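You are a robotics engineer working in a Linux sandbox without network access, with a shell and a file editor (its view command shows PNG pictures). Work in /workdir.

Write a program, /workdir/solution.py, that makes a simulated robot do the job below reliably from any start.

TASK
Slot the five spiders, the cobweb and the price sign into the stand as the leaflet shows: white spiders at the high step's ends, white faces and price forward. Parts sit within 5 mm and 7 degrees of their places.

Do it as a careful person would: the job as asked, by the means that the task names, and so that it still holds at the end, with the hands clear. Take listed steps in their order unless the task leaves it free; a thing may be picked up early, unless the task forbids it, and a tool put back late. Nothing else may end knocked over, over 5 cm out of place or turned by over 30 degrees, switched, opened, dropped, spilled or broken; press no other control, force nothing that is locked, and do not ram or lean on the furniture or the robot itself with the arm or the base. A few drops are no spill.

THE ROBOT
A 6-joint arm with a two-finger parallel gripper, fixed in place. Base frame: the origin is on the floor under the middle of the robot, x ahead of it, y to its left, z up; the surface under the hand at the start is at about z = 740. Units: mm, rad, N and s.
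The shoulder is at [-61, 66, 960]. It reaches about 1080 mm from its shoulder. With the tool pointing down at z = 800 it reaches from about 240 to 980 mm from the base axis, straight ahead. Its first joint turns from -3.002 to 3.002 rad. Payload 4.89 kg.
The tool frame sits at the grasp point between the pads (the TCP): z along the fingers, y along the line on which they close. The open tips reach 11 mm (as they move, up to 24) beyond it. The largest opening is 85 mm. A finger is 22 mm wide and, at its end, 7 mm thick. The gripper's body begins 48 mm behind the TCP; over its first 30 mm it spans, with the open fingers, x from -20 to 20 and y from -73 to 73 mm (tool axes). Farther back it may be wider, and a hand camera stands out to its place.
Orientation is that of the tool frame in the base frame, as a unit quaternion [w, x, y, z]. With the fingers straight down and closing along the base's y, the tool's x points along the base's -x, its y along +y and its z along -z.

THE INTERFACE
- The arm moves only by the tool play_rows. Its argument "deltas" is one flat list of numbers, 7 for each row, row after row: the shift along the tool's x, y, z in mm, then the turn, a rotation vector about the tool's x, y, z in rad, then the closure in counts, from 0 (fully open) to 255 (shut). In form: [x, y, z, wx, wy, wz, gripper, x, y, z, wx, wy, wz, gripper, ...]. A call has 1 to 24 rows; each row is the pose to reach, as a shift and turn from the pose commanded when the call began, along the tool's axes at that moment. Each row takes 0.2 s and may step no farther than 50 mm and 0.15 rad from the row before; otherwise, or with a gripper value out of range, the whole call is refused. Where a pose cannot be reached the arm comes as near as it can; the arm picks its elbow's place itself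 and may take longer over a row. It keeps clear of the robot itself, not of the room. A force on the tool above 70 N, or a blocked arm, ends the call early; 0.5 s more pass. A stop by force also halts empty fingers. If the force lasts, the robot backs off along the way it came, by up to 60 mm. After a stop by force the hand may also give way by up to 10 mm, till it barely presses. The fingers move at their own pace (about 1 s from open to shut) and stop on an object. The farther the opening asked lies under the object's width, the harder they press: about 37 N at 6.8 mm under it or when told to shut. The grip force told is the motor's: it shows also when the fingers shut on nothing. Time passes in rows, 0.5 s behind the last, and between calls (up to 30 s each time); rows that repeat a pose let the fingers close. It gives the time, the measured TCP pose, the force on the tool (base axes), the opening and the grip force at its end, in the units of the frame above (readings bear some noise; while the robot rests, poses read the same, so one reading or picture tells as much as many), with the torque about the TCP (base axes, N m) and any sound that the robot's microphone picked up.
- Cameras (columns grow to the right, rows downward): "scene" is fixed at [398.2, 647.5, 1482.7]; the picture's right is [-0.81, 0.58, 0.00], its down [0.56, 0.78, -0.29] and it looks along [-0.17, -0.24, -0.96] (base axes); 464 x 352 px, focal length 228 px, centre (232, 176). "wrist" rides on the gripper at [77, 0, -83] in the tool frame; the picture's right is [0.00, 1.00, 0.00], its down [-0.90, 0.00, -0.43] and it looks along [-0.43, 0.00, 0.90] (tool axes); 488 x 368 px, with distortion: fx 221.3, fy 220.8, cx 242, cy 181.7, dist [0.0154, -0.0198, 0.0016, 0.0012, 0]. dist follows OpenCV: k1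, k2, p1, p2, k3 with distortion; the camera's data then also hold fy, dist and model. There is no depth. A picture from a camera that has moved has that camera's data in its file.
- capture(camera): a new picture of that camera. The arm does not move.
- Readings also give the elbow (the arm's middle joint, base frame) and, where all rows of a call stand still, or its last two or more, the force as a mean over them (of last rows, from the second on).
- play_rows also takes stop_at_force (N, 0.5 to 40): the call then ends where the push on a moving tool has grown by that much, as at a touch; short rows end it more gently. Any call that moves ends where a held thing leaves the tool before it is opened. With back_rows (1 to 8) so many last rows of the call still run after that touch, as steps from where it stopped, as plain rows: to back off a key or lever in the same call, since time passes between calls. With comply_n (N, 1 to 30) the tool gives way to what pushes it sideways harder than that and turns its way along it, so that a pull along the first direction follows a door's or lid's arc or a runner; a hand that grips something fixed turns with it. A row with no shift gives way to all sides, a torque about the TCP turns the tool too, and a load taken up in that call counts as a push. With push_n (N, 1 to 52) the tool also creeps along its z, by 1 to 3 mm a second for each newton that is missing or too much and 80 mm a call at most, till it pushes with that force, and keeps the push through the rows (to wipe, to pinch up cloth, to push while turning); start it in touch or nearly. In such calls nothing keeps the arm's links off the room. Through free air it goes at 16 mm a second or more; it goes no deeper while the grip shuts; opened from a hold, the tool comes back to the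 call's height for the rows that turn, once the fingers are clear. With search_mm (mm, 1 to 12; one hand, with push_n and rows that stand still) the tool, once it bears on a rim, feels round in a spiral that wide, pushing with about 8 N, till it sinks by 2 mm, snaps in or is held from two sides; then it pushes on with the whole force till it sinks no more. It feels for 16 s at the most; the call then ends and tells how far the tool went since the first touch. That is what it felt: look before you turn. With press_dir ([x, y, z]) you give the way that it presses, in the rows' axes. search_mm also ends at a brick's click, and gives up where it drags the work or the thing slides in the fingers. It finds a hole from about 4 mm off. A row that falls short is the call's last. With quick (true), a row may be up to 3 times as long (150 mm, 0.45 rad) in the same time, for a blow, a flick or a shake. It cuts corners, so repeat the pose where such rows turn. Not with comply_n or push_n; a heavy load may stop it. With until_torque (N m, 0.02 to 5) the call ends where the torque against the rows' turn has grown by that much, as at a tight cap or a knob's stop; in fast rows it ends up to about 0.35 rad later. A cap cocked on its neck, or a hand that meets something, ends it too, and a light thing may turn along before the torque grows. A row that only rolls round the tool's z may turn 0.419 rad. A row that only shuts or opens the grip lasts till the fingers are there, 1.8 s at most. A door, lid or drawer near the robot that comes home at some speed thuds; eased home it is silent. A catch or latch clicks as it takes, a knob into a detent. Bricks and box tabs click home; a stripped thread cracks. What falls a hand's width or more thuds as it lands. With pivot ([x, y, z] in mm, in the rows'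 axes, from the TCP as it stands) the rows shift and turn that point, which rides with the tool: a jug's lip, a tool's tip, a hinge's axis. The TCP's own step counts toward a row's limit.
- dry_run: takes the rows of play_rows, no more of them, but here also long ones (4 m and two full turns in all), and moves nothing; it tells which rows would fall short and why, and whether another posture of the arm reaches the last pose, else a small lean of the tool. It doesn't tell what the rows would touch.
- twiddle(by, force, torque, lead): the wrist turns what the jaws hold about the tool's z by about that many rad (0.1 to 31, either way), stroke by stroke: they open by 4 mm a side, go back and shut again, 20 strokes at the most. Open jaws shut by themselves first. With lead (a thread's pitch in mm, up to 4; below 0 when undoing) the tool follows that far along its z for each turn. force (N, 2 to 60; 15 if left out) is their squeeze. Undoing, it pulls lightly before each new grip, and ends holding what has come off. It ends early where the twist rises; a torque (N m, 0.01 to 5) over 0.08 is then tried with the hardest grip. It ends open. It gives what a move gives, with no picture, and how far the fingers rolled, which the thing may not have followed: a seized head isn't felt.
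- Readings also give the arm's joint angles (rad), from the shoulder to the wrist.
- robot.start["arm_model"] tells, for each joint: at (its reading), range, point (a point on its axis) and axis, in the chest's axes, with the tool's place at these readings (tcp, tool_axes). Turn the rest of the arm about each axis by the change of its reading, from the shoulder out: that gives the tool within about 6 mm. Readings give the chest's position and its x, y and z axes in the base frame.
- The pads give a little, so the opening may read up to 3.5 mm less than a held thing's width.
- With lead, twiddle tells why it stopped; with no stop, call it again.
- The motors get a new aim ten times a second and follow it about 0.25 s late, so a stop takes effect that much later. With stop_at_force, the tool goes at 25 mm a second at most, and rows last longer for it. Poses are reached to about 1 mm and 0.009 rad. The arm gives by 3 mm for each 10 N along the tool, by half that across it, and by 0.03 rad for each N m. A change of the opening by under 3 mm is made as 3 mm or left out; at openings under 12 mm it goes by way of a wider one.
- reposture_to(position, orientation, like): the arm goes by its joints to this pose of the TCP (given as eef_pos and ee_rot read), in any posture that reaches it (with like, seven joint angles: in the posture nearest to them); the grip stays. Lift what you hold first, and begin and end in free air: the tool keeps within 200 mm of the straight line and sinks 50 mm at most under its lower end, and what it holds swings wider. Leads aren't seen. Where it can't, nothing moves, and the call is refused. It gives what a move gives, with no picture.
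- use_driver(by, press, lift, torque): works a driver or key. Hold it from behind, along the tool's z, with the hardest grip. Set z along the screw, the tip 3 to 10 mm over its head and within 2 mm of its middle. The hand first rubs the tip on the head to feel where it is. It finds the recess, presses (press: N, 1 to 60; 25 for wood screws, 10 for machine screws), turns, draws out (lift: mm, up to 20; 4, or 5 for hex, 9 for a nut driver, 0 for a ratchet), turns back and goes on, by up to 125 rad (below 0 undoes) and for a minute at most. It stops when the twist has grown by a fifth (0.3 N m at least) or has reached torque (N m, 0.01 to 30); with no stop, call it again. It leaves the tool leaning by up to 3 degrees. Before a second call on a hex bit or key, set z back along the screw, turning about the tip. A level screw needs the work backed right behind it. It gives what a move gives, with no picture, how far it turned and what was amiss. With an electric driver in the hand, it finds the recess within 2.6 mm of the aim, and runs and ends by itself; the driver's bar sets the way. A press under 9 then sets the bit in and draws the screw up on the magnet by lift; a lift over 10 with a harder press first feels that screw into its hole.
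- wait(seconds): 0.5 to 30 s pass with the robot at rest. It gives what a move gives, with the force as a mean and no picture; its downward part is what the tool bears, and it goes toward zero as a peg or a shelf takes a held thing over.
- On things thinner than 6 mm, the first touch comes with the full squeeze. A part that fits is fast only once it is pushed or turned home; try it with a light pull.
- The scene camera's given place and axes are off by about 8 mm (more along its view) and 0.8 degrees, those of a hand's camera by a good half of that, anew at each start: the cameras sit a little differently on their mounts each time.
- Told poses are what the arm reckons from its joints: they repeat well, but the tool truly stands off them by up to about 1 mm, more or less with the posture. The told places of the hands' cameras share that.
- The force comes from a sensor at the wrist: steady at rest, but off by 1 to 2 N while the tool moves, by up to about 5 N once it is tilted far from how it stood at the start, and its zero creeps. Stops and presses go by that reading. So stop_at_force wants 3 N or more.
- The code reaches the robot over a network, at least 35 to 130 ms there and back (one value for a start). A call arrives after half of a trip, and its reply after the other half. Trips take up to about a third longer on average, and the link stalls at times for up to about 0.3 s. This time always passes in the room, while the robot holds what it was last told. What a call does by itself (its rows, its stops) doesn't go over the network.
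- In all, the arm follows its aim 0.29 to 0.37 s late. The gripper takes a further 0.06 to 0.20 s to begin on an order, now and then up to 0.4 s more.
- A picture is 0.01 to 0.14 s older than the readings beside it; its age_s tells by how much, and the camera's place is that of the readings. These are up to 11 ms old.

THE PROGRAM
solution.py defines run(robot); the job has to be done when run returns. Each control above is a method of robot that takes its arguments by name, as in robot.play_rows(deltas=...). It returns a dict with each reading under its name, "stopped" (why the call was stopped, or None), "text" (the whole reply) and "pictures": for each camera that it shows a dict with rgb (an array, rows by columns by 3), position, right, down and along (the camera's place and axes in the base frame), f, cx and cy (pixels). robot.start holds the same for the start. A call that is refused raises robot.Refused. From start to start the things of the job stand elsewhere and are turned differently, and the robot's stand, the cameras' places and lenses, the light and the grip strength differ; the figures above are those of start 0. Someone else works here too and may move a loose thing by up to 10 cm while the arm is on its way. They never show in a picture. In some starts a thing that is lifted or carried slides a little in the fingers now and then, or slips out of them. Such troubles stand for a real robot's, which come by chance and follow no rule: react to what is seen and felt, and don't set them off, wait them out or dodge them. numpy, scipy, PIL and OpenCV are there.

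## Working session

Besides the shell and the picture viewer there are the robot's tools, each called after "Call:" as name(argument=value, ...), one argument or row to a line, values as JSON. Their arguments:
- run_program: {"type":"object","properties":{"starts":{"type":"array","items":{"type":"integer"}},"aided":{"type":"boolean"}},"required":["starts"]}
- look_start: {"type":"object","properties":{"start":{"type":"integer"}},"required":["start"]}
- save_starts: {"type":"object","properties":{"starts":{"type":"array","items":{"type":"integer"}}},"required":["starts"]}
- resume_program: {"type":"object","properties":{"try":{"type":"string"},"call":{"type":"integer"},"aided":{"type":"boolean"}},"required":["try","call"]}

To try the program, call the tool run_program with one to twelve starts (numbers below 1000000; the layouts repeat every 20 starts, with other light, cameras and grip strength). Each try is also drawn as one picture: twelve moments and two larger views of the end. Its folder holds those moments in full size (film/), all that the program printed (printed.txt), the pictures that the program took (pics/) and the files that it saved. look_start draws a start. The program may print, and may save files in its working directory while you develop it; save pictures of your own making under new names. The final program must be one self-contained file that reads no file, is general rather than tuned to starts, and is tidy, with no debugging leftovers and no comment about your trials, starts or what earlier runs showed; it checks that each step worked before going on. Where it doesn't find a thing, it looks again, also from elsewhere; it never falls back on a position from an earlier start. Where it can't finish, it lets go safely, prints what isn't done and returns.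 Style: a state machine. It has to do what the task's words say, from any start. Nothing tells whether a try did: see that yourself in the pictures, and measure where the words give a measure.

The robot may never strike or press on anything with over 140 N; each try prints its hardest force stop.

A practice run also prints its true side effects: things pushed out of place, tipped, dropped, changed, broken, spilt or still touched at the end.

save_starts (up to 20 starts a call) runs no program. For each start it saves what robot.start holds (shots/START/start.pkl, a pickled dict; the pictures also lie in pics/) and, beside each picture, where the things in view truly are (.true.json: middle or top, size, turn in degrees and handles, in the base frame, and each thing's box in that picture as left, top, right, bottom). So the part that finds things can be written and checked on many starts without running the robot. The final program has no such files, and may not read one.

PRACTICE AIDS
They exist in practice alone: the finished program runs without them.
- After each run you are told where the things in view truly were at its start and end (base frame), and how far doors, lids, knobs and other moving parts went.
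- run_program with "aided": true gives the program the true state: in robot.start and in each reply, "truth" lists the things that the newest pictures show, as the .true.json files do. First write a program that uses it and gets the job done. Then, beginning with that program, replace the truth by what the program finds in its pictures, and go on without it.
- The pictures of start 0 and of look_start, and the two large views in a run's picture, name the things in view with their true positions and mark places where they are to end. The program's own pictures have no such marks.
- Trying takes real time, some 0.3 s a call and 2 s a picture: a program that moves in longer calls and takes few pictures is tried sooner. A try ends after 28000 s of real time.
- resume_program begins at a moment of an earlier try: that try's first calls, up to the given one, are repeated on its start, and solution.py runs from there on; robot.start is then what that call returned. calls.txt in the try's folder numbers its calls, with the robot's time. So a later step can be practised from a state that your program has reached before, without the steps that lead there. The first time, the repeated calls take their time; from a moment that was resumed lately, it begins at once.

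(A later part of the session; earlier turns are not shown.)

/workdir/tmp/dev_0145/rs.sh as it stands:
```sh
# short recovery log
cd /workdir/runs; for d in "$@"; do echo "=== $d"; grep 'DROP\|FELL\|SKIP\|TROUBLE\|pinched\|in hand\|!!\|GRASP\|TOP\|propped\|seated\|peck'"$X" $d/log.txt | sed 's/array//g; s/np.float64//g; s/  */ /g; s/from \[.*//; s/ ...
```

```bash
cd /workdir/runs; for s in 120 124 127 130; do echo == $s; tac 041_start$s/log.txt | sed '/^DROP/q' | tac | grep -v "cand\|\[v" | uniq | cut -c1-210 | tail -22; done
```

```text
== 120
DROP white spider carry 387.1 moved [ -4.14   2.07 150.5 ]
> note_drop 2 t 387.1 call 196
  parts [('whi', array([ 57., 707.]), -40, 0.89), ('pri', array([468., 157.]), -55, 0.91), ('bro', array([516., 192.]), -54, 0.89), ('bro', array([614., 262.]), -54, 0.89)]
> search 2 t 393.5 call 200
  FELL 0.95 (array([570.53, 232.3 , 762.16]), array([ 0.69, 89.32])) [([571.0, 232.0, 763.0], -51.0, 0)] from [560.23 229.16 789.8 ]
> size_up 2 t 415.1 call 213
  close 0.96 [-0.04 -0.42  0.07 -0.07 -0.02 -0.  ] tilt [ 0.62 89.38] middle [570.55 232.38 762.53]
> take_by_faces 2 t 449.2 call 226
> pinch 2 t 449.2 call 226
  rooms [0. 0. 0. 0. 0. 0. 0. 0. 0.]
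TROUBLE pinch the hand cannot get at the fallen white spider
> back_off 2 t 449.2 call 226
SKIP
== 124
DROP cobweb carry 133.9 moved [ -0.85   1.06 122.87]
> note_drop 0 t 133.9 call 64
  parts [('whi', array([583., 154.]), -60, 0.9), ('whi', array([ 97., 670.]), -46, 0.87), ('bro', array([636., 184.]), -60, 0.93), ('pri', array([481.,  93.]), -60, 0.9), ('bro', array([532., 123.]), -59, 0.85)
> search 0 t 140.7 call 68
  FELL 0.89 (array([-18.75, 729.11, 753.82]), array([ 9.45, 99.41])) [([-19.0, 730.0, 756.0], -90.0, 170)] from [139.41 709.61 838.31]
> size_up 0 t 162.5 call 81
  close 0.87 [ 0.55 -0.7  -0.35  0.16 -0.07  0.02] tilt [ 9.29 99.25] middle [-18.57 729.57 754.78]
> take_by_faces 0 t 204.4 call 94
> pinch 0 t 204.4 call 94
  rooms [0. 0. 0. 0. 0. 0. 0. 0. 0. 0. 0.]
TROUBLE pinch the hand cannot get at the fallen cobweb
> back_off 0 t 204.4 call 94
SKIP
== 127
> size_up 6 t 1145.3 call 612
  close 0.99 [-0.15  1.   -0.11 -0.2   0.33 -0.07] tilt [ 0.64 89.36] middle [446.17 244.85 740.35]
> take_by_faces 6 t 1175.2 call 625
> pinch 6 t 1175.2 call 625
  rooms [17. 12. 21.  8.  7. 14.  0. 27.  0. 30.  0.  0.  0.]
  holders [(-12, False), (-12, False), (-12, False), (-12, False), (-12, False), (-12, False), (-12, False), (-12, False), (-12, False), (-12, False), (-12, False), (-12, False), (-30, True)]
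  down True [ 0.84 -0.87  0.28  0.05  0.07 -0.17] [90. 45.  0.] [-0.2 -0.7 -1.3]
  pinched 58.0 31.2 [-0.3 -0.7 -2.1]
> stand_up 6 t 1203.0 call 639
  holders [(-12, False), (-12, False), (-12, False), (-12, False), (-12, False), (-12, False), (-12, False), (-11, False), (-12, False), (-12, False), (-12, False), (-12, False), (-29, True)]
  in hand True 0.88 [ 0.49 -0.   -2.16 -0.    0.01 -0.  ] T [ 0.5 -1.   1.7] yaw 180.0 tilt 91 h 58.0 58.0
  touched -1.7918848902116764
  peck [0. 0.] [ 0.41  0.08 -3.34] [ 0.08  0.39 -0.2 ]
  push [ 0.24 -0.14 -9.98] [-0.32  0.89  5.7 ]
  stood [  0.24  -0.14 -10.08   0.13  -0.12   0.46] [-3.5 -3.7  6.8]
> size_up 6 t 1246.8 call 659
  close 0.92 [ 1.51  4.4   2.12  5.17 -1.02  1.35] tilt [95.16  5.27] middle [448.99 513.84 779.94]
> take_by_faces 6 t 1274.2 call 673
> pinch 6 t 1274.2 call 673
TROUBLE pinch the price sign is stuck askew in the stand
> back_off 6 t 1274.2 call 673
SKIP
== 130
  dry  row 8, 9, 10, 11, 12, 13, 14, 15, 16, 17, 18, 19, 20, 21, 22, 23 (row 8: the arm would meet the robot' [239. -17. 921.]
  dry  row 4, 5, 6, 7, 8, 9, 10, 11, 12, 13, 14, 15, 16, 17, 18, 19, 20, 21, 22, 23 (row 4: the arm would mee [239. -17. 921.]
  dry  row 21, 22, 23 (row 21: the arm would meet the robot's body; short by 8.0 mm and 0.07 rad; no clear po [239. -17. 921.]
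  dry  row 11, 12, 13, 14, 15, 16, 17, 18, 19, 20, 21, 22, 23, 24 (row 11: the arm would meet the robot's bod [239. -17. 921.]
  dry  row 21, 22, 23 (row 21: the arm would meet the robot's body; short by 14.0 mm and 0.122 rad; no clear  [239. -17. 921.]
  dry  row 4, 5, 6, 7, 8, 9, 10, 11, 12, 13, 14, 15, 16, 17, 18, 19, 20, 21, 22, 23 (row 4: the arm would mee [239. -17. 921.]
  dry  row 21, 22, 23 (row 21: the arm would meet the robot's body; short by 8.0 mm and 0.07 rad; no clear po [239. -17. 921.]
  dry  row 7, 8, 9, 10, 11, 12, 13, 14, 15, 16, 17, 18, 19, 20, 21, 22, 23, 24 (row 7: the arm would meet the [245. -35. 904.]
  dry  row 4, 5, 6, 7, 8, 9, 10, 11, 12, 13, 14, 15, 16, 17, 18, 19, 20, 21, 22, 23, 24 (row 4: the arm would [245. -35. 904.]
  dry  row 22, 23, 24 (row 22: the arm would meet the robot's body; short by 6.0 mm and 0.052 rad; no clear p [245. -35. 904.]
  dry  row 8, 9, 10, 11, 12, 13, 14, 15, 16, 17, 18, 19, 20, 21, 22, 23, 24 (row 8: the arm would meet the ro [245. -35. 904.]
  dry  row 13, 14, 15, 16, 17, 18, 19, 20, 21, 22, 23, 24 (row 13: the arm would meet the robot's body; short [245. -35. 904.]
  dry  row 4, 5, 6, 7, 8, 9, 10, 11, 12, 13, 14, 15, 16, 17, 18, 19, 20, 21, 22, 23, 24 (row 4: the arm would [245. -35. 904.]
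  dry  row 22, 23, 24 (row 22: the arm would meet the robot's body; short by 6.0 mm and 0.052 rad; no clear p [245. -35. 904.]
  no route [array([239.13, -17.11, 920.64]), array([231.54,   5.75, 884.28]), array([245.08, -35.06, 903.71]), array([225.5 ,  23.99, 847.02])]
  close 0.79 [  4.67   5.31   2.57   6.52 -14.1   -2.19] tilt [ 83.58 172.77] middle [301.    25.39 769.29]
> take_by_faces 6 t 1225.4 call 700
> pinch 6 t 1225.4 call 700
  rooms [-223. -252. -189. -273. -156. -156.  -94. -105.  -84.  -93.  -99.  -99.  -65.]
TROUBLE pinch the hand cannot get at the fallen price sign
> back_off 6 t 1225.4 call 700
SKIP
```

```bash
cd /workdir/dev; ls; wc -l *.py; cat mk.sh final.sh; ls /workdir | head -100
```

```text
a_base.py
b_arm.py
c_shapes.py
cal.pkl
cases.pkl
d_view.py
dbg.py
e_collect.py
e_drop.py
e_parts.py
e_reach.py
e_swing.py
e_t.py
ed.py
f_job.py
fallen.pkl
final.sh
lay.pkl
lg.sh
load.py
mk.sh
rc.sh
res.sh
rs.sh
st.sh
t_ba.py
t_band.py
t_band2.py
t_band3.py
t_band4.py
t_cal.py
t_cal2.py
t_col.py
t_f2.py
t_fall.py
t_hand.py
t_hold.py
t_k.py
t_lay.py
t_lay2.py
t_link.py
t_link2.py
t_r2.py
t_rail.py
t_res.py
t_room.py
t_route.py
t_scan.py
t_score.py
t_score2.py
t_score3.py
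t_search.py
t_shape.py
t_sign.py
t_sim.py
t_web.py
t_web2.py
web.py
    64 a_base.py
   200 b_arm.py
    91 c_shapes.py
   197 d_view.py
    70 dbg.py
    38 e_collect.py
    24 e_drop.py
   309 e_parts.py
    15 e_reach.py
    18 e_swing.py
    15 e_t.py
     5 ed.py
   797 f_job.py
    18 load.py
    26 t_ba.py
    23 t_band.py
    19 t_band2.py
     6 t_band3.py
    20 t_band4.py
    16 t_cal.py
    25 t_cal2.py
    20 t_col.py
    14 t_f2.py
     9 t_fall.py
    23 t_hand.py
    22 t_hold.py
     8 t_k.py
    19 t_lay.py
    25 t_lay2.py
    25 t_link.py
    25 t_link2.py
     3 t_r2.py
    28 t_rail.py
    20 t_res.py
    19 t_room.py
    35 t_route.py
    14 t_scan.py
    23 t_score.py
    57 t_score2.py
    12 t_score3.py
    34 t_search.py
    10 t_shape.py
    19 t_sign.py
    32 t_sim.py
    23 t_web.py
    13 t_web2.py
    43 web.py
  2571 total
cd /workdir/dev
cat a_base.py b_arm.py c_shapes.py d_view.py e_parts.py f_job.py dbg.py $1 > ../solution.py
python -c "import ast;ast.parse(open('../solution.py').read())"
cd /workdir/dev
cat a_base.py b_arm.py c_shapes.py d_view.py e_parts.py f_job.py | grep -v '#D$' > ../solution.py
python -m pyflakes ../solution.py 2>/dev/null; python -c "import ast;ast.parse(open('../solution.py').read())"; wc ../solution.py
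dev
pics
runs
shots
solution.py
start0
tmp
```

```bash
cd /workdir/dev; sed -n 1,420p f_job.py
```

```text
# ---------------------------------------------------------------- the job

# The leaflet's steps: which cut-out goes into which slot.
LEAFLET = (("cobweb", 0), ("brown spider", 1), ("white spider", 2), ("white spider", 3),
           ("brown spider", 4), ("brown spider", 5), ("price sign", 6))
CARRY_TIPS = {"cobweb": 98.0, "brown spider": 24.0, "white spider": 24.0, "price sign": 15.0}
ALIKE_BEHIND = ("cobweb", "brown spider")      # these look the same from both sides
LOW_REST = -59.0        # far enough forward on the low step for the hand to clear the high row
CLUTTER = 115.0         # whatever crosses the table keeps this high above it
PATIENCE = 3            # setbacks with one cut-out, before giving up
SLIDE = 60.0            # how far a cut-out can slide down and still be in the fingers


def grip_at(x, z, side, tilt=0.0):
    """The tool in a cut-out's frame, its tips at x, z. The camera is on side +1 or -1 of x."""
    return shift(x, 0, z) @ attitude(np.pi * (side > 0), -tilt) @ shift(z=-TIPS)


def ways_in(kind, slot):
    """The ways to take a cut-out to a slot: carrying grip, places to set it down, last grip.

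    It is carried deep in the fingers. Where the hand would then meet what is already in the
    stand, it is stood on a step and taken anew: from the side in front of the cobweb, higher up
    in the low row.
    """
    x, y, z = SLOTS[slot]
    for side in (1, -1):
        carry = grip_at(0, CARRY_TIPS[kind], side)
        beside, low = (x, y - 12, z), (x, LOW_REST, STEPS[0][2])
        if slot == 1:
            for first, (out, up, tilt) in product(((-side * 95, y - 12, z), low), ((35, 30, 60), (45, 32, 45))):
                yield carry, [first, beside], grip_at(-side * out, up, side, rad(tilt))
        elif z < STEPS[1][2]:
            yield carry, [low], grip_at(-27 * np.sign(x), 47 if kind == "price sign" else 56, side)
        else:
            yield carry, [beside], carry


def pinches(shape):
    """The ways to take a lying cut-out by its edges, with the lower corner of each finger.

    The tool is tilted from the cut-out's top toward its foot. The camera is on the foot's side,
    or below zero on the top's.
    """
    width, z = shape.waist
    return [shift(0, 1.5, z) @ attitude(np.sign(tilt) * np.pi / 2, rad(tilt))
            @ shift(11 * np.sign(tilt) * (1 if abs(tilt) < 90 else -1), 0, -tips_at(width))
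            for tilt in shape.tilts]


class Part:
    def __init__(self, kind, pose, score=1.0):
        self.kind, self.pose, self.score = kind, pose, score
        self.shape = SHAPES[kind]


class Job:
    """A state machine: each state is a method that gives the next state."""

    def __init__(self, robot):
        self.robot, self.arm = robot, Arm(robot)
        self.mount, self.stand, self.table = np.eye(4), None, TABLE
        self.loose = []         # cut-outs seen standing on the table
        self.placed = {}        # slot number: kind
        self.part = self.slot = None
        self.grip = self.carry_grip = self.next_grip = self.last_grip = None
        self.no_load = None     # what the wrist felt just before it took hold
        self.rests = []         # where the held cut-out is set down on its way to the slot
        self.stage = 0          # which of these is next
        self.rails = []         # where cut-outs stood and none stands now
        self.upset = False      # whether the cut-out has been dropped, or was not as it seemed
        self.fallen = None      # the pose of one that fell, with the face that shows as its front
        self.face_shows = True  # whether that is its true front
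        self.tried = []         # the pinches that did not catch it
        self.visits, self.setbacks = {}, 0

    def run(self):
        state = self.find_stand
        state = _T.get('state') or state  #D
        while state:
            try:
                snap(self, state)  #D
                state = state()
            except Dropped as trouble:
                print(f"{state.__name__}: {trouble}")
                trace('DROP', self.part.kind, state.__name__, self.arm.reading['clock'], 'moved', (self.arm.pose @ inv(self.grip) - self.part.pose)[:3, 3])  #D
                state = self.note_drop
            except Trouble as trouble:
                print(f"{state.__name__}: {trouble}")
                trace('TROUBLE', state.__name__, trouble)  #D
                self.setbacks += 1
                state = self.back_off if self.setbacks <= PATIENCE else self.give_up
        for kind, slot in self.todo():
            print(f"Not done: no {kind} is in slot {slot + 1}.")

    def todo(self):
        return [(kind, slot) for kind, slot in LEAFLET if slot not in self.placed]

    def limit(self, what, most):
        key = what, self.slot
        self.visits[key] = self.visits.get(key, 0) + 1
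        if self.visits[key] > most:
            raise Trouble(f"too many tries to {what}")

    # ------------------------------------------------------------ getting about

    def look(self):
        view = View(self.arm.picture(), self.mount)
        keep(self, view)  #D
        return view

    def seat_of(self, slot):
        return self.stand @ shift(*SLOTS[slot] - Z * SLOT_DEPTH)

    def obstacles(self):
        """Points on the stand and on the cut-outs, and points on the leaflet's side of the stand."""
        known, beyond = [np.zeros((1, 3))], np.zeros((1, 3))
        known += [apply(part.pose, part.shape.rim(15)) for part in self.loose]
        if self.stand is not None:
            known += [apply(self.stand, step_points(0, 25))]
            known += [apply(self.seat_of(slot), SHAPES[kind].rim(15)) for slot, kind in self.placed.items()]
            outward = upright(*self.stand[:3, 3], polar(self.stand[:3, 3])[1])
            depth = max(260, 160 + apply(inv(outward) @ self.stand, step_points(0, 2))[:, 0].max())
            sheet = [[depth - 0.4 * abs(y) - 0.36 * (270 - z), y, z]
                     for y in range(-240, 241, 30) for z in range(120, 271, 30)]
            roof = list(product(depth + np.arange(0, 301, 50), range(-350, 351, 50), [270]))
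            beyond = apply(outward, sheet + roof)
        return np.vstack(known), beyond

    def boxes(self):
        """Boxes round the hand and what it holds, with room for that to slide."""
        hand = HAND if self.fallen is None else WIDE_HAND
        if not self.arm.holding:
            return hand
        rim = apply(inv(self.grip), np.vstack([self.part.shape.rim(15), [[0, 0, -SLIDE * 0.7]]]))
        return np.vstack([hand, np.r_[(rim.max(0) + rim.min(0)) / 2, np.ptp(rim, axis=0) / 2]])

    def route(self, goal):
        """A way up, over and down to goal that is clear and in reach; None if there is none."""
        if not ARM_FOLDED - 15 < np.hypot(*stretch(goal)) < ARM_LENGTH + 8:
            return None
        known, beyond = self.obstacles()
        if self.fallen is not None and not self.arm.holding:
            known = np.vstack([known, apply(self.fallen, self.part.shape.rim(15))])
        boxes, start = self.boxes(), self.arm.pose
        step = 12 if self.arm.holding else 40

        def cleared(pose):
            pose = shift(z=max(0, TABLE + CLUTTER - lowest(pose, boxes))) @ pose
            while clearance(pose, boxes, known) < 20:
                pose = shift(z=10) @ pose
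            return pose

        first, last = cleared(start), cleared(goal)

        def over(lift, bow, hump, step):
            high, far = shift(z=lift) @ first, shift(z=lift) @ last
            path = line(first, high, step) + line(high, far, max(step, 20), bow, hump) + line(far, last, step)
            return [within_reach(pose) for pose in path]

        swings = []
        for lift, bow, hump in product((0, 50, 110), (0, 70, -70, -150), (0, 40, 90)):
            swing = over(lift, bow, hump, 40)
            if all(clearance(pose, boxes, known) > 15 for pose in swing[::-1]):
                nearness = sum(max(0, 30 - clearance(pose, boxes, beyond)) for pose in swing)
                swings.append((1.5 * lift + abs(bow) + hump + 3 * nearness, lift, bow, hump))
        for _, *swing in sorted(swings)[:8]:
            path = line(start, first, step) + over(*swing, step) + line(last, goal, step if self.fallen is None else 12)
            path = [within_reach(pose) for pose in path[:-1]] + [goal]
            if self.arm.can_follow(path):
                return path
        return None

    def travel(self, *goals):
        """Goes to the first of these poses that can be reached. Tells whether there was one."""
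        for goal in goals:
            path = self.route(goal)
            if path:
                self.arm.follow(path)
                return True
        trace('  no route', [g[:3, 3] for g in goals])  #D
        return False

    def view_of(self, target, yaw, back, height):
        """Looks at a point from so far back and above. None if the arm cannot get there."""
        eyes = [apply(upright(*target, yaw), [-back * share, 0, height - lower])
                for share, lower in ((1, 0), (0.6, 30), (1.4, 30), (0.2, 60))]
        tools, beyond = [looking(eye, target, yaw) for eye in eyes], self.obstacles()[1]
        return self.look() if self.travel(*(tool for tool in tools if clearance(tool, HAND, beyond) > 12)) else None

    # ------------------------------------------------------------ states: finding things

    def find_stand(self):
        self.limit("find the stand", 3)
        scene = View(self.robot.capture(camera="scene")["pictures"]["scene"])
        here = polar(self.arm.pose[:3, 3])[1]
        places = [apply(upright(*SHOULDER[:2], TABLE, here + aside), X * 600) for aside in (0, -0.6, 0.6, -1.2, 1.2)]
        hint = spot_stand(scene)
        if hint is not None:
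            places.insert(0, hint)
        for place in places:
            view = self.view_of(place, polar(place)[1], 90, 400)
            stand = view and guess_stand(view, self.table)
            if stand is not None:
                self.stand = stand
                return self.carry if self.arm.holding else self.calibrate_camera
        raise Trouble("the stand was not found")

    def calibrate_camera(self):
        ahead, views = polar(self.stand[:3, 3])[1] - 0.25, []
        end = 130 * np.sign(self.stand[:3, 0] @ turn(Z * ahead)[:3, 1])
        for yaw, back, aside, along in ((-2.4, 0, 0, -end), (-0.8, 100, 0, end), (0, 40, 60, 0),
                                        (0.8, 20, -60, -end), (2.4, 100, 0, end)):
            target = apply(self.stand, [along, 0, 70])
            eyes = [apply(upright(*target, ahead + yaw), [-back - more, aside, 220]) for more in (0, 50, -50, 100)]
            if self.travel(*(looking(eye, target, ahead + yaw) for eye in eyes)):
                views.append(self.look())
        result = views and calibrate(views, self.stand)
        if not result:
            return self.find_stand
        self.mount, self.stand = result
        self.table = self.stand[2, 3]
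        return self.survey

    def lacking(self):
        """The kinds of which fewer have been seen than are still to be placed."""
        wanted, seen = [kind for kind, _ in self.todo()], [part.kind for part in self.loose]
        return [kind for kind in SHAPES if seen.count(kind) < wanted.count(kind)]

    def note_parts(self, view, middle, reach):
        """Adds the cut-outs seen round middle. Of two in one place the likelier stays."""
        middle = np.r_[middle[:2], self.table + RAIL_FLOOR]
        kinds = sorted({kind for kind, _ in self.todo()})
        seen = [Part(kind, pose, score) for score, kind, pose in find_parts(view, middle, reach, kinds)]
        parts, self.loose = self.loose + seen, []
        for part in sorted(parts, key=lambda part: -part.score - 0.2 * (part.kind == "white spider")):
            x, y, _ = np.abs(apply(inv(self.stand), part.pose[:3, 3]))
            apart = all(np.linalg.norm((part.pose - other.pose)[:2, 3]) > 35 for other in self.loose)
            if apart and (x > HALF_LENGTH + 20 or y > 90):
                self.loose.append(part)
        trace('  parts', [(p.kind[:3], p.pose[:2, 3].round(), round(np.degrees(yaw_of(p.pose))), round(p.score, 2)) for p in self.loose])  #D

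    def survey(self):
        self.limit("find the cut-outs", 3)
        self.arm.jaws = OPEN
        bearing = polar(self.stand[:3, 3])[1]
        outward = upright(*self.stand[:3, 3], bearing)
        for out, aside in ((-60, -320), (80, 320), (60, -320), (-20, 320), (-100, -200), (100, 450),
                           (-100, -450), (0, 200), (-200, 300), (-200, -300), (200, -300), (200, 300)):
            if not self.lacking():
                break
            place = apply(outward, [out, aside, 0])
            view = self.view_of(apply(outward, [out + 40, aside, 0]), bearing - 0.15, 200, 380)
            if view:
                self.note_parts(view, place, 190)
        return self.search if self.fallen is not None and self.part.kind in self.lacking() else self.choose

    def choose(self):
        """Picks the leaflet's next step, a cut-out for it and a way to hold that."""
        if not self.todo():
            return self.finish
        if self.slot in self.placed:
            self.upset, self.setbacks = False, 0
        (kind, self.slot), self.fallen = self.todo()[0], None
        parts = [part for part in self.loose if part.kind == kind]
        if not parts:
            return self.survey
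        seat = self.seat_of(self.slot)
        around = np.vstack([self.obstacles()[1]] + [apply(part.pose, part.shape.rim(15)) for part in self.loose])

        def cost(option):
            part, (carry, rests, last) = option
            tools = self.stand @ shift(*rests[0]) @ last, seat @ last
            rolls = [wrist_roll(pose) for pose in (part.pose @ carry, seat @ carry, *tools)]
            cramped = max(0, *(330 - polar(apply(tool, -Z * WRIST_BACK))[0] for tool in tools))
            crowded = max(0, *(40 - clearance(tool, HAND, around) for tool in tools))
            camera_out = abs(apply(shift(*SLOTS[self.slot]) @ last, CAMERA[:3, 3])[0]) > 170
            return (np.linalg.norm((part.pose - seat)[:2, 3]) / 300 + abs(rolls[1] - rolls[0]) / 3
                    + 10 * max(0, np.abs(rolls).max() - 2.7) + cramped / 30 + crowded / 10 + camera_out
                    + (rests[-1][2] - rests[0][2]) / 25 - 2 * part.score)

        for part, (carry, rests, last) in sorted(product(parts, ways_in(kind, self.slot)), key=cost):
            if all(self.route(pose) for pose in (part.pose @ carry, self.stand @ shift(*rests[0]) @ last, seat @ last)):
                self.part, self.rests = part, rests
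                self.grip, self.carry_grip, self.last_grip = carry, carry, last
                trace('  chose', kind, part.pose[:2, 3], np.array(rests[0]), apply(last, Z * TIPS), np.degrees(angles_of(last)), 'roll', np.array([wrist_roll(p) for p in (part.pose @ carry, seat @ carry, seat @ last)]))  #D
                return self.sight
        raise Trouble(f"the arm cannot take a {kind} to its slot")

    # ------------------------------------------------------------ states: fetching

    def sight(self):
        """Looks at the cut-out from close by, just before taking it."""
        self.limit("take the cut-out", 6)
        part = self.part
        self.arm.jaws = AJAR
        height = max(125 - CARRY_TIPS[part.kind], 82)
        if not self.travel(*(part.pose @ shift(0, -front, height) @ self.grip for front in (85, 110, 60))):
            raise Trouble(f"the {part.kind} is out of reach")
        view = self.look()
        pose, score = refit_part([view], part.kind, part.pose, (0, 1, 3, 5))
        trace('  sight', round(score, 2), six(inv(part.pose) @ pose), truth(self, part.kind, pose))  #D
        if score < SURE[part.kind] or not right_colour([view], part.kind, pose):
            return self.doubt
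        part.pose = upright(*pose[:3, 3], rail_yaw(view, pose) if part.shape is SIGN else yaw_of(pose))
        return self.grasp

    def take_hold(self, pose):
        """Shuts the fingers on the cut-out standing at pose, and notes how it then lies in them."""
        self.arm.set_jaws(SHUT)
        grip = inv(pose) @ self.arm.pose
        yaw, tilt, _ = angles_of(grip)
        x, _, z = apply(grip, Z * TIPS)
        self.grip = shift(x, 0, z) @ attitude(np.pi * round(yaw / np.pi), tilt) @ shift(z=-TIPS)
        trace('  hold', self.arm.reading['finger_gap'], self.arm.reading['gripper_force'], six(inv(self.grip) @ grip), self.arm.force @ pose[:3, :3])  #D
        return self.arm.holding

    def close_on(self, pose, goal):
        """Slides the fingers over the cut-out at pose and takes hold. Tells whether that worked."""
        blocked = self.arm.move(goal, 4, stop_at=5)
        self.no_load, self.stage = self.arm.load(), 0
        return not blocked and self.take_hold(pose)

    def grasp(self):
        arm, goal = self.arm, self.part.pose @ self.grip
        above = shift(z=arm.pose[2, 3] - goal[2, 3]) @ goal
        arm.move(above)
        if not self.close_on(self.part.pose, goal):
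            trace('  GRASP FAILED', six(inv(goal) @ arm.pose), arm.force)  #D
            arm.set_jaws(AJAR)
            arm.move(above, 10)
            return self.doubt
        self.loose.remove(self.part)
        self.rails.append(self.part.pose)
        return self.draw_out

    def draw_out(self):
        """Lifts the cut-out from its rails. If it binds and the board comes along, turns to free it."""
        self.limit("free the cut-out from its rails", 10)
        arm, low = self.arm, self.arm.pose
        arm.rise(12, 4)
        force, twist = arm.load() - self.no_load
        trace('  pull', round(force, 1), round(twist, 2))  #D
        if force > -2.4:
            return self.carry
        arm.move(low, 3, stop_at=8)
        arm.move(arm.pose @ turn(-Z * 0.014 * np.sign(twist)))
        return self.draw_out

    def carry(self):
        """Takes the cut-out to above the stand and makes sure where the slot is."""
        self.limit("find the slot", 8)
        x, y, _ = self.rests[self.stage]
        y = min(y, SLOTS[self.slot, 1] - 35)
        heights = (154, 134) if self.slot == 0 else (185, 150)
        if not self.travel(*(self.stand @ shift(x, y, up) @ self.grip for up in heights)):
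            raise Trouble("the stand is out of reach")
        view = self.look()
        stand = fit_stand(view, self.stand, self.slot)
        trace('  stand', stand is not None and six(inv(self.stand) @ stand), [k for k, _ in match_slots(view, self.stand, 4)])  #D
        if stand is None:
            return self.find_stand
        self.stand = stand
        self.arm.move(self.rest() @ shift(z=SLIDE + 5) @ self.grip, 12)
        return self.feel

    # ------------------------------------------------------------ states: slotting in

    def rest(self):
        return self.stand @ shift(*self.rests[self.stage])

    def foot(self, place):
        """Where the held cut-out's foot is reckoned to be, seen from a place."""
        return (inv(place) @ self.arm.pose @ inv(self.grip))[:3, 3]

    def hop(self, stage):
        """Takes the cut-out from where it is on the stand to just above another of its rests."""
        self.stage = stage
        above = self.rest() @ shift(z=6) @ self.grip
        higher = max(0, above[2, 3] - self.arm.pose[2, 3])
        self.arm.rise(higher, 8)
        self.arm.move(shift(z=self.arm.pose[2, 3] - above[2, 3]) @ above, 12)

    def touch_down(self, rest):
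        """Lowers the foot onto a place. Gives how much sooner it touched than reckoned."""
        near = rest @ shift(z=min(4, self.foot(rest)[2])) @ self.grip
        path = line(self.arm.pose, near, 2.5) + line(near, rest @ shift(z=-8) @ self.grip, 1.0)
        if not self.arm.follow(path, stop_at=3):
            raise Trouble("nothing was felt where the cut-out was to stand")
        early = self.foot(rest)[2]
        self.grip = shift(z=early) @ self.grip
        return early

    def feel(self, settled=False):
        """Stands the cut-out beside its slot, and finds out how it lies in the fingers."""
        self.limit("set the cut-out down", 16)
        early = self.touch_down(self.rest())
        held = self.look(), self.part.shape, self.arm.pose @ inv(self.grip)
        along = measure_held(*held, 22) or measure_held(*held, 34)
        trace('  feel early', early.round(2), 'band', along and round(along, 2), 'tips', apply(self.grip, Z * TIPS), truth(self, self.part.kind, self.arm.pose @ inv(self.grip)))  #D
        along = along or 0.0
        self.grip = shift(-along) @ self.grip
        slid = abs(early) > 1.5 or (abs(along) > 1.5 and not settled)
        astray = self.last_grip is not self.carry_grip and np.linalg.norm((self.grip - self.last_grip)[:3, 3]) > 3.5
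        if slid and self.stage > 0:         # in front of the cobweb there is no room to take it from above
            return self.return_to_rest
        if slid or astray:
            self.next_grip = shift(z=14) @ self.carry_grip if slid else self.last_grip
            return self.regrip
        if self.stage == len(self.rests) - 1:
            return self.insert
        self.hop(self.stage + 1)
        return self.feel

    def regrip(self):
        """Lets the cut-out stand straight between loose fingers, and takes it anew."""
        arm, rest = self.arm, self.rest()
        x, y, _ = self.foot(rest)
        standing = rest @ shift(x, y)
        tips, goal = arm.pose @ shift(z=TIPS), standing @ self.next_grip @ shift(z=TIPS)
```

```bash
cd /workdir/dev; sed -n 420,800p f_job.py
```

```text
        tips, goal = arm.pose @ shift(z=TIPS), standing @ self.next_grip @ shift(z=TIPS)
        higher = shift(z=np.clip(max(goal[2, 3], rest[2, 3] + 40) - tips[2, 3], 0, 16)) @ tips   # frees the palm
        arm.set_jaws(LOOSE)
        arm.follow([pose @ shift(z=-TIPS) for pose in line(tips, higher, 6) + line(higher, goal, 6)])
        if not self.take_hold(standing):
            raise Dropped("it slipped out of the fingers")
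        arm.rise(3)
        return self.feel_again

    def feel_again(self):
        return self.feel(settled=True)

    def probe(self, mouth, depth, hinge=np.inf):
        """Feels for a slot with light touches, each where the earlier ones make it likeliest.

        Pushes the cut-out home there, and tells whether it went in. One that can swing about a
        hinge at some height is swung across the slot, not shifted.
        """
        arm = self.arm
        x, y = np.meshgrid(*[np.arange(-6, 6.1, 0.2)] * 2, indexing="ij")
        spread = (x / 1.3) ** 2 + (y / (1 + 80 / hinge)) ** 2
        belief = np.exp(-spread / 0.8) + 0.02 * np.exp(-spread / 8)
        for _ in range(8):
            best = uniform_filter(belief, 8).argmax()
            aim = mouth @ shift(x.flat[best], y.flat[best]) @ turn(X * y.flat[best] / hinge)
            for _ in range(3):
                arm.move(aim @ shift(z=2.5) @ self.grip, 6)
                if np.abs(self.foot(aim)[:2]).max() < 0.45:
                    break
            free = arm.force
            arm.move(aim @ shift(z=-4) @ self.grip, 1.0, stop_at=3)
            trace('  peck', apply(inv(mouth), aim[:3, 3])[:2], self.foot(mouth), (arm.force - free) @ mouth[:3, :3])  #D
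            if self.foot(mouth)[2] < -0.5:
                arm.move(aim @ shift(z=-depth - 2) @ self.grip, 1.0, stop_at=7)
                trace('  push', self.foot(mouth), (arm.force - free) @ mouth[:3, :3])  #D
            foot = self.foot(mouth)
            if foot[2] < -5.5:
                return True
            miss = np.maximum(np.abs(x - foot[0]), np.abs(y - foot[1]))
            if foot[2] < -0.5:      # caught on the chamfer, which pushes toward the middle
                push = (arm.force - free) @ mouth[:3, :3]
                toward = ramp((x - foot[0]) * push[0] + (y - foot[1]) * push[1], -0.4, 0.4)
                belief *= 0.05 + ramp(miss, 2.2, 1.5) * ramp(miss, 0.2, 0.8) * toward
            else:
                belief *= 0.1 + ramp(miss, 0.7, 1.3)
            arm.rise(3 - foot[2])
            if foot[2] > 1:         # it has slid in the fingers
                break
        return False

    def insert(self):
        self.arm.rise(3)
        went_in = self.probe(self.stand @ shift(*SLOTS[self.slot]), SLOT_DEPTH)
        return self.release if went_in else self.return_to_rest

    def return_to_rest(self):
        self.limit("slot the cut-out in", 3)
        self.hop(0)
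        self.touch_down(self.rest())
        self.next_grip = shift(z=14) @ self.carry_grip
        return self.regrip

    def release(self):
        self.arm.set_jaws(AJAR if self.last_grip is self.carry_grip else FREE)
        self.placed[self.slot] = self.part.kind
        trace('  released F', self.arm.force @ self.stand[:3, :3])  #D
        self.arm.rise(self.part.shape.height + 15 - apply(self.grip, Z * TIPS)[2], 8)
        return self.check

    def views_of_seat(self):
        """Pictures of the slot's cut-out from the front, one from each place that can be reached."""
        seat, height = self.seat_of(self.slot), self.part.shape.height
        tips = max(height + 30, 185 - SLOTS[self.slot, 2])
        near, *far = [[seat @ shift(y=-front) @ grip_at(0, tips + higher, side) for side in (1, -1)]
                      for front, higher in ((70, 0), (110, -25), (130, 20))]
        near.sort(key=lambda pose: abs(wrist_roll(pose) - wrist_roll(self.arm.pose)))
        for places in (near, *far):
            if self.travel(*places):
                yield self.look()
        for aside in (0, -0.6, 0.6):
            yield self.view_of(apply(seat, Z * height / 2), yaw_of(seat) + np.pi / 2 + aside, 130, 260)

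    def is_seated(self, pose):
        off = inv(self.seat_of(self.slot)) @ pose
        return all(np.abs(off[:3, 3]) < (4, 5, 7.5)) and off.diagonal().min() > np.cos(rad(6))

    def check(self):
        """Looks whether the cut-out has stayed in its slot, if need be from several places."""
        seat, kind = self.seat_of(self.slot), self.part.kind
        self.arm.jaws = AJAR
        for view in filter(None, self.views_of_seat()):
            pose, score = refit_part([view], kind, seat, (0, 2, 3, 4))
            trace('  seated', self.slot, round(score, 2), six(inv(seat) @ pose), right_colour([view], kind, pose), truth(self, kind, seat))  #D
            if score > SURE[kind] and self.is_seated(pose):
                return self.choose
        del self.placed[self.slot]
        self.fallen = seat
        return self.size_up

    def finish(self):
        self.arm.rise(40)
        print("All seven cut-outs are in their slots.")
        trace('END', [(k, truth(self, kind, self.seat_of(k), True)) for k, kind in self.placed.items()])  #D

    # ------------------------------------------------------------ states: setbacks

    def views_round(self, place, height):
        """Pictures of a place from above, from three sides."""
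        views = [self.view_of(place, polar(place)[1] + yaw, 0.35 * height, height) for yaw in (-0.2, -2.2, 1.9)]
        return list(filter(None, views))

    def views_across(self, place, yaw):
        """Slanting pictures of both faces of what stands at a place, turned by yaw."""
        views = [self.view_of(place, yaw + aside, 210, 290) for aside in (1.1, 2.0, -2.0, -1.1)]
        return list(filter(None, views))

    def doubt(self):
        """A cut-out is not as it seemed. Its board may have been moved, or else it lies or leans."""
        part, self.fallen = self.part, self.part.pose
        if self.upset:
            self.loose.remove(part)
            return self.size_up
        self.upset = True
        self.loose = [other for other in self.loose if np.linalg.norm((other.pose - part.pose)[:2, 3]) > 200]
        return self.survey

    def note_drop(self):
        """Notes where the cut-out was let go of, and looks whether it fell back into its rails."""
        home, tips = self.part.pose, apply(self.arm.pose, Z * TIPS)
        self.upset, self.fallen = True, upright(*tips[:2], self.table, yaw_of(self.arm.pose @ inv(self.grip)))
        self.arm.jaws = OPEN
        if np.linalg.norm(tips[:2] - home[:2, 3]) < 60:
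            view = self.view_of(home[:3, 3], yaw_of(home) + np.pi / 2, 140, 330)
            if view:
                self.note_parts(view, home[:3, 3], 15)
        return self.search if self.part.kind in self.lacking() else self.choose

    def search(self):
        """Looks for a cut-out that lies or leans round where it was last known to be."""
        self.limit("find what was dropped", 8)
        kind, last = self.part.kind, apply(self.fallen, Z * self.part.shape.hub)
        lost = upright(*last[:2], self.table, polar(last)[1])
        self.arm.jaws = OPEN
        standing = [part.pose for part in self.loose] + [self.seat_of(slot) for slot in self.placed]
        places = apply(lost, [[0, 0, 0], [0, 0, 0], [-120, 0, 0], [0, 200, 0], [0, -200, 0], [150, 0, 0]])
        for number, place in enumerate(places):
            views = self.views_across(place, yaw_of(self.fallen)) if number == 1 else self.views_round(place, 330)
            score, pose = find_fallen(views, kind, place, 160, standing)
            trace('  FELL', round(score, 2), pose is not None and (apply(pose, Z * self.part.shape.height / 2), np.degrees(np.arccos([-pose[2, 1], pose[2, 2]]))), [(t['centre'], t['yaw'], t['tilt']) for t in _T['truth'] or [] if _KIND.get(t['name']) == self.part.kind and t['tilt'] not in range(86, 95)], 'from', last)  #D
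            if score > FOUND[kind]:
                self.fallen = pose
                return self.size_up
        raise Trouble(f"the dropped {kind} was not found")

    def room_for(self, tool, hand=WIDE_HAND):
        """How much room the hand and the arm have, coming straight down to a pose."""
        known, beyond = self.obstacles()
        return min(lowest(tool, hand[hand[:, 2] < -15]) - self.table - 6, clearance(tool, hand, beyond) + 2,
                   *(clearance(shift(z=height) @ tool, hand, known) for height in (0, 20, 50, 90)), leeway(tool))

    def cramped(self, tool):
        """Whether the wrist may brush against something at a pose."""
        return np.linalg.norm(wrist_joints(tool)[:, None] - np.vstack(self.obstacles()), axis=2).min() < 70

    def faces_front(self):
        """Whether the face that shows of the fallen cut-out may be in front."""
        return self.face_shows or self.part.kind in ALIKE_BEHIND

    def holders(self, grip):
        """Where a pinched cut-out can be stood, best first: the mouth, and whether of its own slot."""
        if self.part.shape is COBWEB or grip[2, 2] > -0.45:
            return iter(())
        options = [(rail @ upright(0, 0, RAIL_DEPTH, yaw), False) for rail, yaw in product(self.rails, (0, np.pi))
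                   if all(np.linalg.norm((rail - part.pose)[:3, 3]) > 30 for part in self.loose)]
        if self.faces_front() or leeway(self.seat_of(self.slot) @ turn(Z * np.pi) @ self.last_grip) > 2:
            options.append((self.stand @ shift(*SLOTS[self.slot]), True))
        ranked = []
        for mouth, own in options:
            tool = mouth @ shift(z=-SLOT_DEPTH) @ grip
            room = self.room_for(tool)
            if room > 4:
                ranked.append((25 * self.cramped(tool) - min(room, 20) - 20 * own, mouth, own))
        trace('  holders', [(round(r[0]), r[2]) for r in ranked])  #D
        return ((mouth, own) for _, mouth, own in sorted(ranked, key=RANK)
                if all(self.route(mouth @ shift(0, y, z) @ grip) for y, z in ((0, -SLOT_DEPTH), (-30, 60))))

    def lays(self, grip):
        """Where a pinched cut-out can be laid so as to take it better, best first.

        The cobweb is leant on the high step, with its top jutting out. The others lie flat.
        """
        (front, back, height), shape = STEPS[1], self.part.shape
        if shape is COBWEB:
            leant = turn(X * rad(-54)) @ shift(0, -1.5, -height / np.cos(rad(54)))
            places = [upright(0, edge, height, yaw) @ leant for edge, yaw in ((front, 0), (back, np.pi))]
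            hand, takes = SLIM_HAND, [grip_at(0, 150, side) for side in (1, -1)]
        else:
            flat = turn(X * rad(-90)) @ shift(0, -1.5, -shape.hub)
            places = [upright(0, y, 0, yaw) @ flat for y, yaw in product((-155, 155), rad(range(0, 360, 60)))]
            hand, takes = WIDE_HAND, [take for take in pinches(shape) if next(self.holders(take), None)]
        rails = np.array(self.rails + [part.pose for part in self.loose])[:, :3, 3]
        options = []
        for x, place in product((0, -100, 100), places):
            pose = self.stand @ shift(x) @ place
            aside = np.linalg.norm(rails[:, None] - apply(pose, shape.rim(15)), axis=2).min() - 70
            room = min(self.room_for(pose @ grip), aside, polar(apply(pose, Z * shape.hub))[0] - 300)
            for take in takes if room > 1 else ():
                least = min(room, self.room_for(pose @ take @ shift(z=-30), hand))
                if least > 1:
                    options.append((25 * (self.cramped(pose @ grip) + self.cramped(pose @ take)) - least, pose, take))
        trace('  lays', sorted(round(o[0]) for o in options)[:4])  #D
        return (pose for _, pose, take in sorted(options, key=RANK)
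                if self.route(pose @ grip) and self.route(pose @ take))

    def size_up(self):
        """Looks at a fallen cut-out from close by."""
        self.limit("pick the cut-out up", 8)
        kind, half = self.part.kind, self.part.shape.height / 2
        self.arm.jaws, up = OPEN, -self.fallen[:3, 1]
        views = self.views_round(apply(self.fallen, Z * half) + 70 * (up - up[2] * Z), 240)
        pose, score = refit_fallen(views, kind, self.fallen) if views else (self.fallen, 0)
        trace('  close', round(score, 2), six(inv(self.fallen) @ pose), 'tilt', np.degrees(np.arccos([-pose[2, 1], pose[2, 2]])), 'middle', apply(pose, Z * half))  #D
        if score < FOUND[kind]:
            return self.search
        self.fallen, self.face_shows = pose, right_colour(views, kind, pose)
        if any(self.is_seated(front) for front in self.fronts()):
            self.placed[self.slot] = kind
            return self.choose
        return self.take_by_faces

    def fronts(self):
        """The poses of the fallen cut-out that have a face in front that may be in front."""
        return [self.fallen @ turn(Z * np.pi * back) for back in (False, True)
                if back != self.face_shows or self.part.kind in ALIKE_BEHIND]

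    def take_by_faces(self):
        """Takes a cut-out that stands or leans as it would from its rails, if its top is free."""
        arm, shape = self.arm, self.part.shape
        arm.jaws = jaws_for(10)
        grips = [(shape.alike[sector] @ shift(z=shape.crown - depth - CARRY_TIPS[self.part.kind]) @ self.carry_grip, depth)
                 for sector, depth in product((0, 1, -1) if shape is COBWEB else [0], (42, 33, 25, 19, 15, 11))]
        for (grip, depth), pose in product(grips + [(self.last_grip, 40)], self.fronts()):
            goal = pose @ grip
            near = goal @ shift(z=-depth - 20)
            if (min(self.room_for(tool, SLIM_HAND) for tool in (goal, near)) > 2 and self.route(goal)
                    and self.route(self.seat_of(self.slot) @ grip) and self.travel(near)):
                break
        else:
            return self.pinch
        trace('  by faces', depth, np.degrees(angles_of(grip)))  #D
        if not self.close_on(pose, goal):
            trace('  TOP FAILED', six(inv(goal) @ arm.pose), arm.force)  #D
            arm.jaws = jaws_for(10)
            arm.move(near, 3)
            return self.pinch if self.visits["pick the cut-out up", self.slot] % 3 == 0 else self.size_up
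        self.fallen = None
        return self.draw_out

    def pinch(self):
        """Takes a fallen cut-out by its edges: if it can be, so that it can be stood up at once."""
        arm, pose, width = self.arm, self.fallen, self.part.shape.waist[0]
        arm.jaws = jaws_for(width + 7)
        if min(np.linalg.norm((pose - self.seat_of(slot))[:3, 3]) for slot in range(len(SLOTS))) < 12:
            raise Trouble(f"the {self.part.kind} is stuck askew in the stand")
        grips = pinches(self.part.shape)
        rooms = [self.room_for(pose @ grip) for grip in grips]
        trace('  rooms', np.round(rooms))  #D
        ways = [(self.tried.count(number), self.cramped(pose @ grips[number]), second, -min(room, 8), number)
                for (number, room), second in product(enumerate(rooms), (False, True)) if room > 1]
        for _, _, second, _, number in sorted(ways):
            grip = grips[number]
            if self.route(pose @ grip) and next((self.lays if second else self.holders)(grip), None) is not None:
                self.tried.append(number)
                if self.travel(pose @ shift(y=-22) @ grip):
                    break
        else:
            raise Trouble(f"the hand cannot get at the fallen {self.part.kind}")
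        short = tips_at(width) - tips_at(width + 7)
        arm.move(pose @ shift(y=-8) @ grip @ shift(z=short), 3, stop_at=5)
        touched = arm.move(pose @ shift(y=0.8) @ grip @ shift(z=short), 0.7, stop_at=3)
        trace('  down', touched, six(inv(pose) @ arm.pose @ shift(z=-short) @ inv(grip)), np.degrees(angles_of(grip)), arm.force)  #D
        arm.move(arm.pose @ shift(z=-short))
        arm.set_jaws(SHUT)
        self.grip = inv(pose) @ arm.pose
        trace('  pinched', arm.reading['finger_gap'], arm.reading['gripper_force'], arm.force)  #D
        self.look()  #D
        if abs(arm.reading["finger_gap"] - width + 1) > 6:
            self.let_go()
            arm.move(within_reach(shift(z=50) @ arm.pose), 6)
            return self.search
        arm.move(pose @ shift(y=-12) @ self.grip, 3)
        self.tried = []
        return self.lay_down if second else self.stand_up

    def let_go(self):
        self.arm.set_jaws(jaws_for(min(self.arm.reading["finger_gap"] + 7, 85)))

    def lay_down(self):
        """Lays a pinched cut-out where it can be taken in a better way."""
        arm, pose = self.arm, next(self.lays(self.grip), None)
        if pose is None or not self.travel(shift(z=25) @ pose @ self.grip):
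            raise Trouble(f"there is nowhere to lay the {self.part.kind}")
        self.look()  #D
        arm.move(shift(z=-3) @ pose @ self.grip, 1.5, stop_at=3)
        trace('  propped', six(inv(pose) @ arm.pose @ inv(self.grip)), arm.force, truth(self, self.part.kind, shift(z=25) @ pose))  #D
        self.let_go()
        self.fallen = pose
        arm.move(arm.pose @ shift(z=-60), 6)
        return self.search

    def stand_up(self):
        """Turns a pinched cut-out upright and stands it in its slot, or else in empty rails."""
        self.limit("stand the cut-out up", 6)
        arm, part, hinge = self.arm, self.part, self.part.shape.waist[1]
        mouth, own = next(self.holders(self.grip), (None, None))
        if mouth is None or not self.travel(mouth @ shift(0, -12, 30) @ self.grip):
            raise Trouble(f"there is nowhere to stand the {part.kind}")
        view = self.look()
        pose, score = refit_part([view], part.kind, arm.pose @ inv(self.grip), (0, 2, 4), hinge)
        trace('  in hand', own, round(score, 2), six(self.grip @ inv(arm.pose) @ pose), truth(self, part.kind, pose), arm.reading['finger_gap'])  #D
        if score > SURE[part.kind] - 0.1:
            self.grip = inv(pose) @ arm.pose
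        self.face_shows = right_colour([view], part.kind, pose)
        beside = mouth @ shift(0, -12, 0 if own else -RAIL_DEPTH)
        arm.move(beside @ shift(z=8) @ self.grip, 6)
        early = self.touch_down(beside)
        trace('  touched', early)  #D
        arm.rise(3 + mouth[2, 3] - beside[2, 3], 4)
        corner = shift(part.shape.outline[0, 0])
        askew = corner @ turn(Y * (0 if own else 0.12)) @ inv(corner)      # rails take a corner more easily
        if not self.probe(mouth @ askew, SLOT_DEPTH if own else RAIL_DEPTH, hinge):
            arm.rise(15, 6)
            return self.stand_up
        arm.move(arm.pose @ inv(askew @ self.grip) @ self.grip, 2, stop_at=8)
        trace('  stood', six(inv(mouth) @ arm.pose @ inv(self.grip)), arm.force)  #D
        self.let_go()
        self.fallen = mouth @ shift(z=-(SLOT_DEPTH if own else RAIL_DEPTH))
        for step, way in ((4, [0, -15, 6]), (12, [0, -15, 60])):
            arm.move(shift(*mouth[:3, :3] @ way) @ arm.pose, step)
        if not own:
            part.pose = self.fronts()[0]
            self.loose.append(part)
            return self.choose
        if not self.faces_front():      # it is taken out again, and turned round
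            return self.size_up
        self.placed[self.slot], self.fallen = part.kind, None
        return self.check

    def back_off(self):
        """Lifts the hand clear and takes the step up again."""
        self.visits.clear()
        if self.arm.jaws == LOOSE:
            self.arm.set_jaws(SHUT)
        path = line(self.arm.pose, within_reach(shift(z=25) @ self.arm.pose), 6)
        if self.arm.can_follow(path):
            self.arm.follow(path)
        if self.arm.holding:
            return self.carry if self.fallen is None else self.lay_down
        self.loose = []
        return self.find_stand if self.slot is None else self.survey

    def give_up(self):
        """Sets down what is held: where it was taken from, or else where it is."""
        arm = self.arm
        if not arm.holding:
            return None
        home = self.part.pose if self.fallen is None else self.fallen
        with suppress(Trouble):
            self.travel(shift(z=SLIDE) @ home @ self.grip)
        with suppress(Trouble):
            arm.move(shift(z=self.table - arm.pose[2, 3]) @ arm.pose, 2.5, stop_at=4)
        with suppress(Trouble):
            self.let_go()
            arm.rise(100, 8)


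def run(robot):
    Job(robot).run()
```

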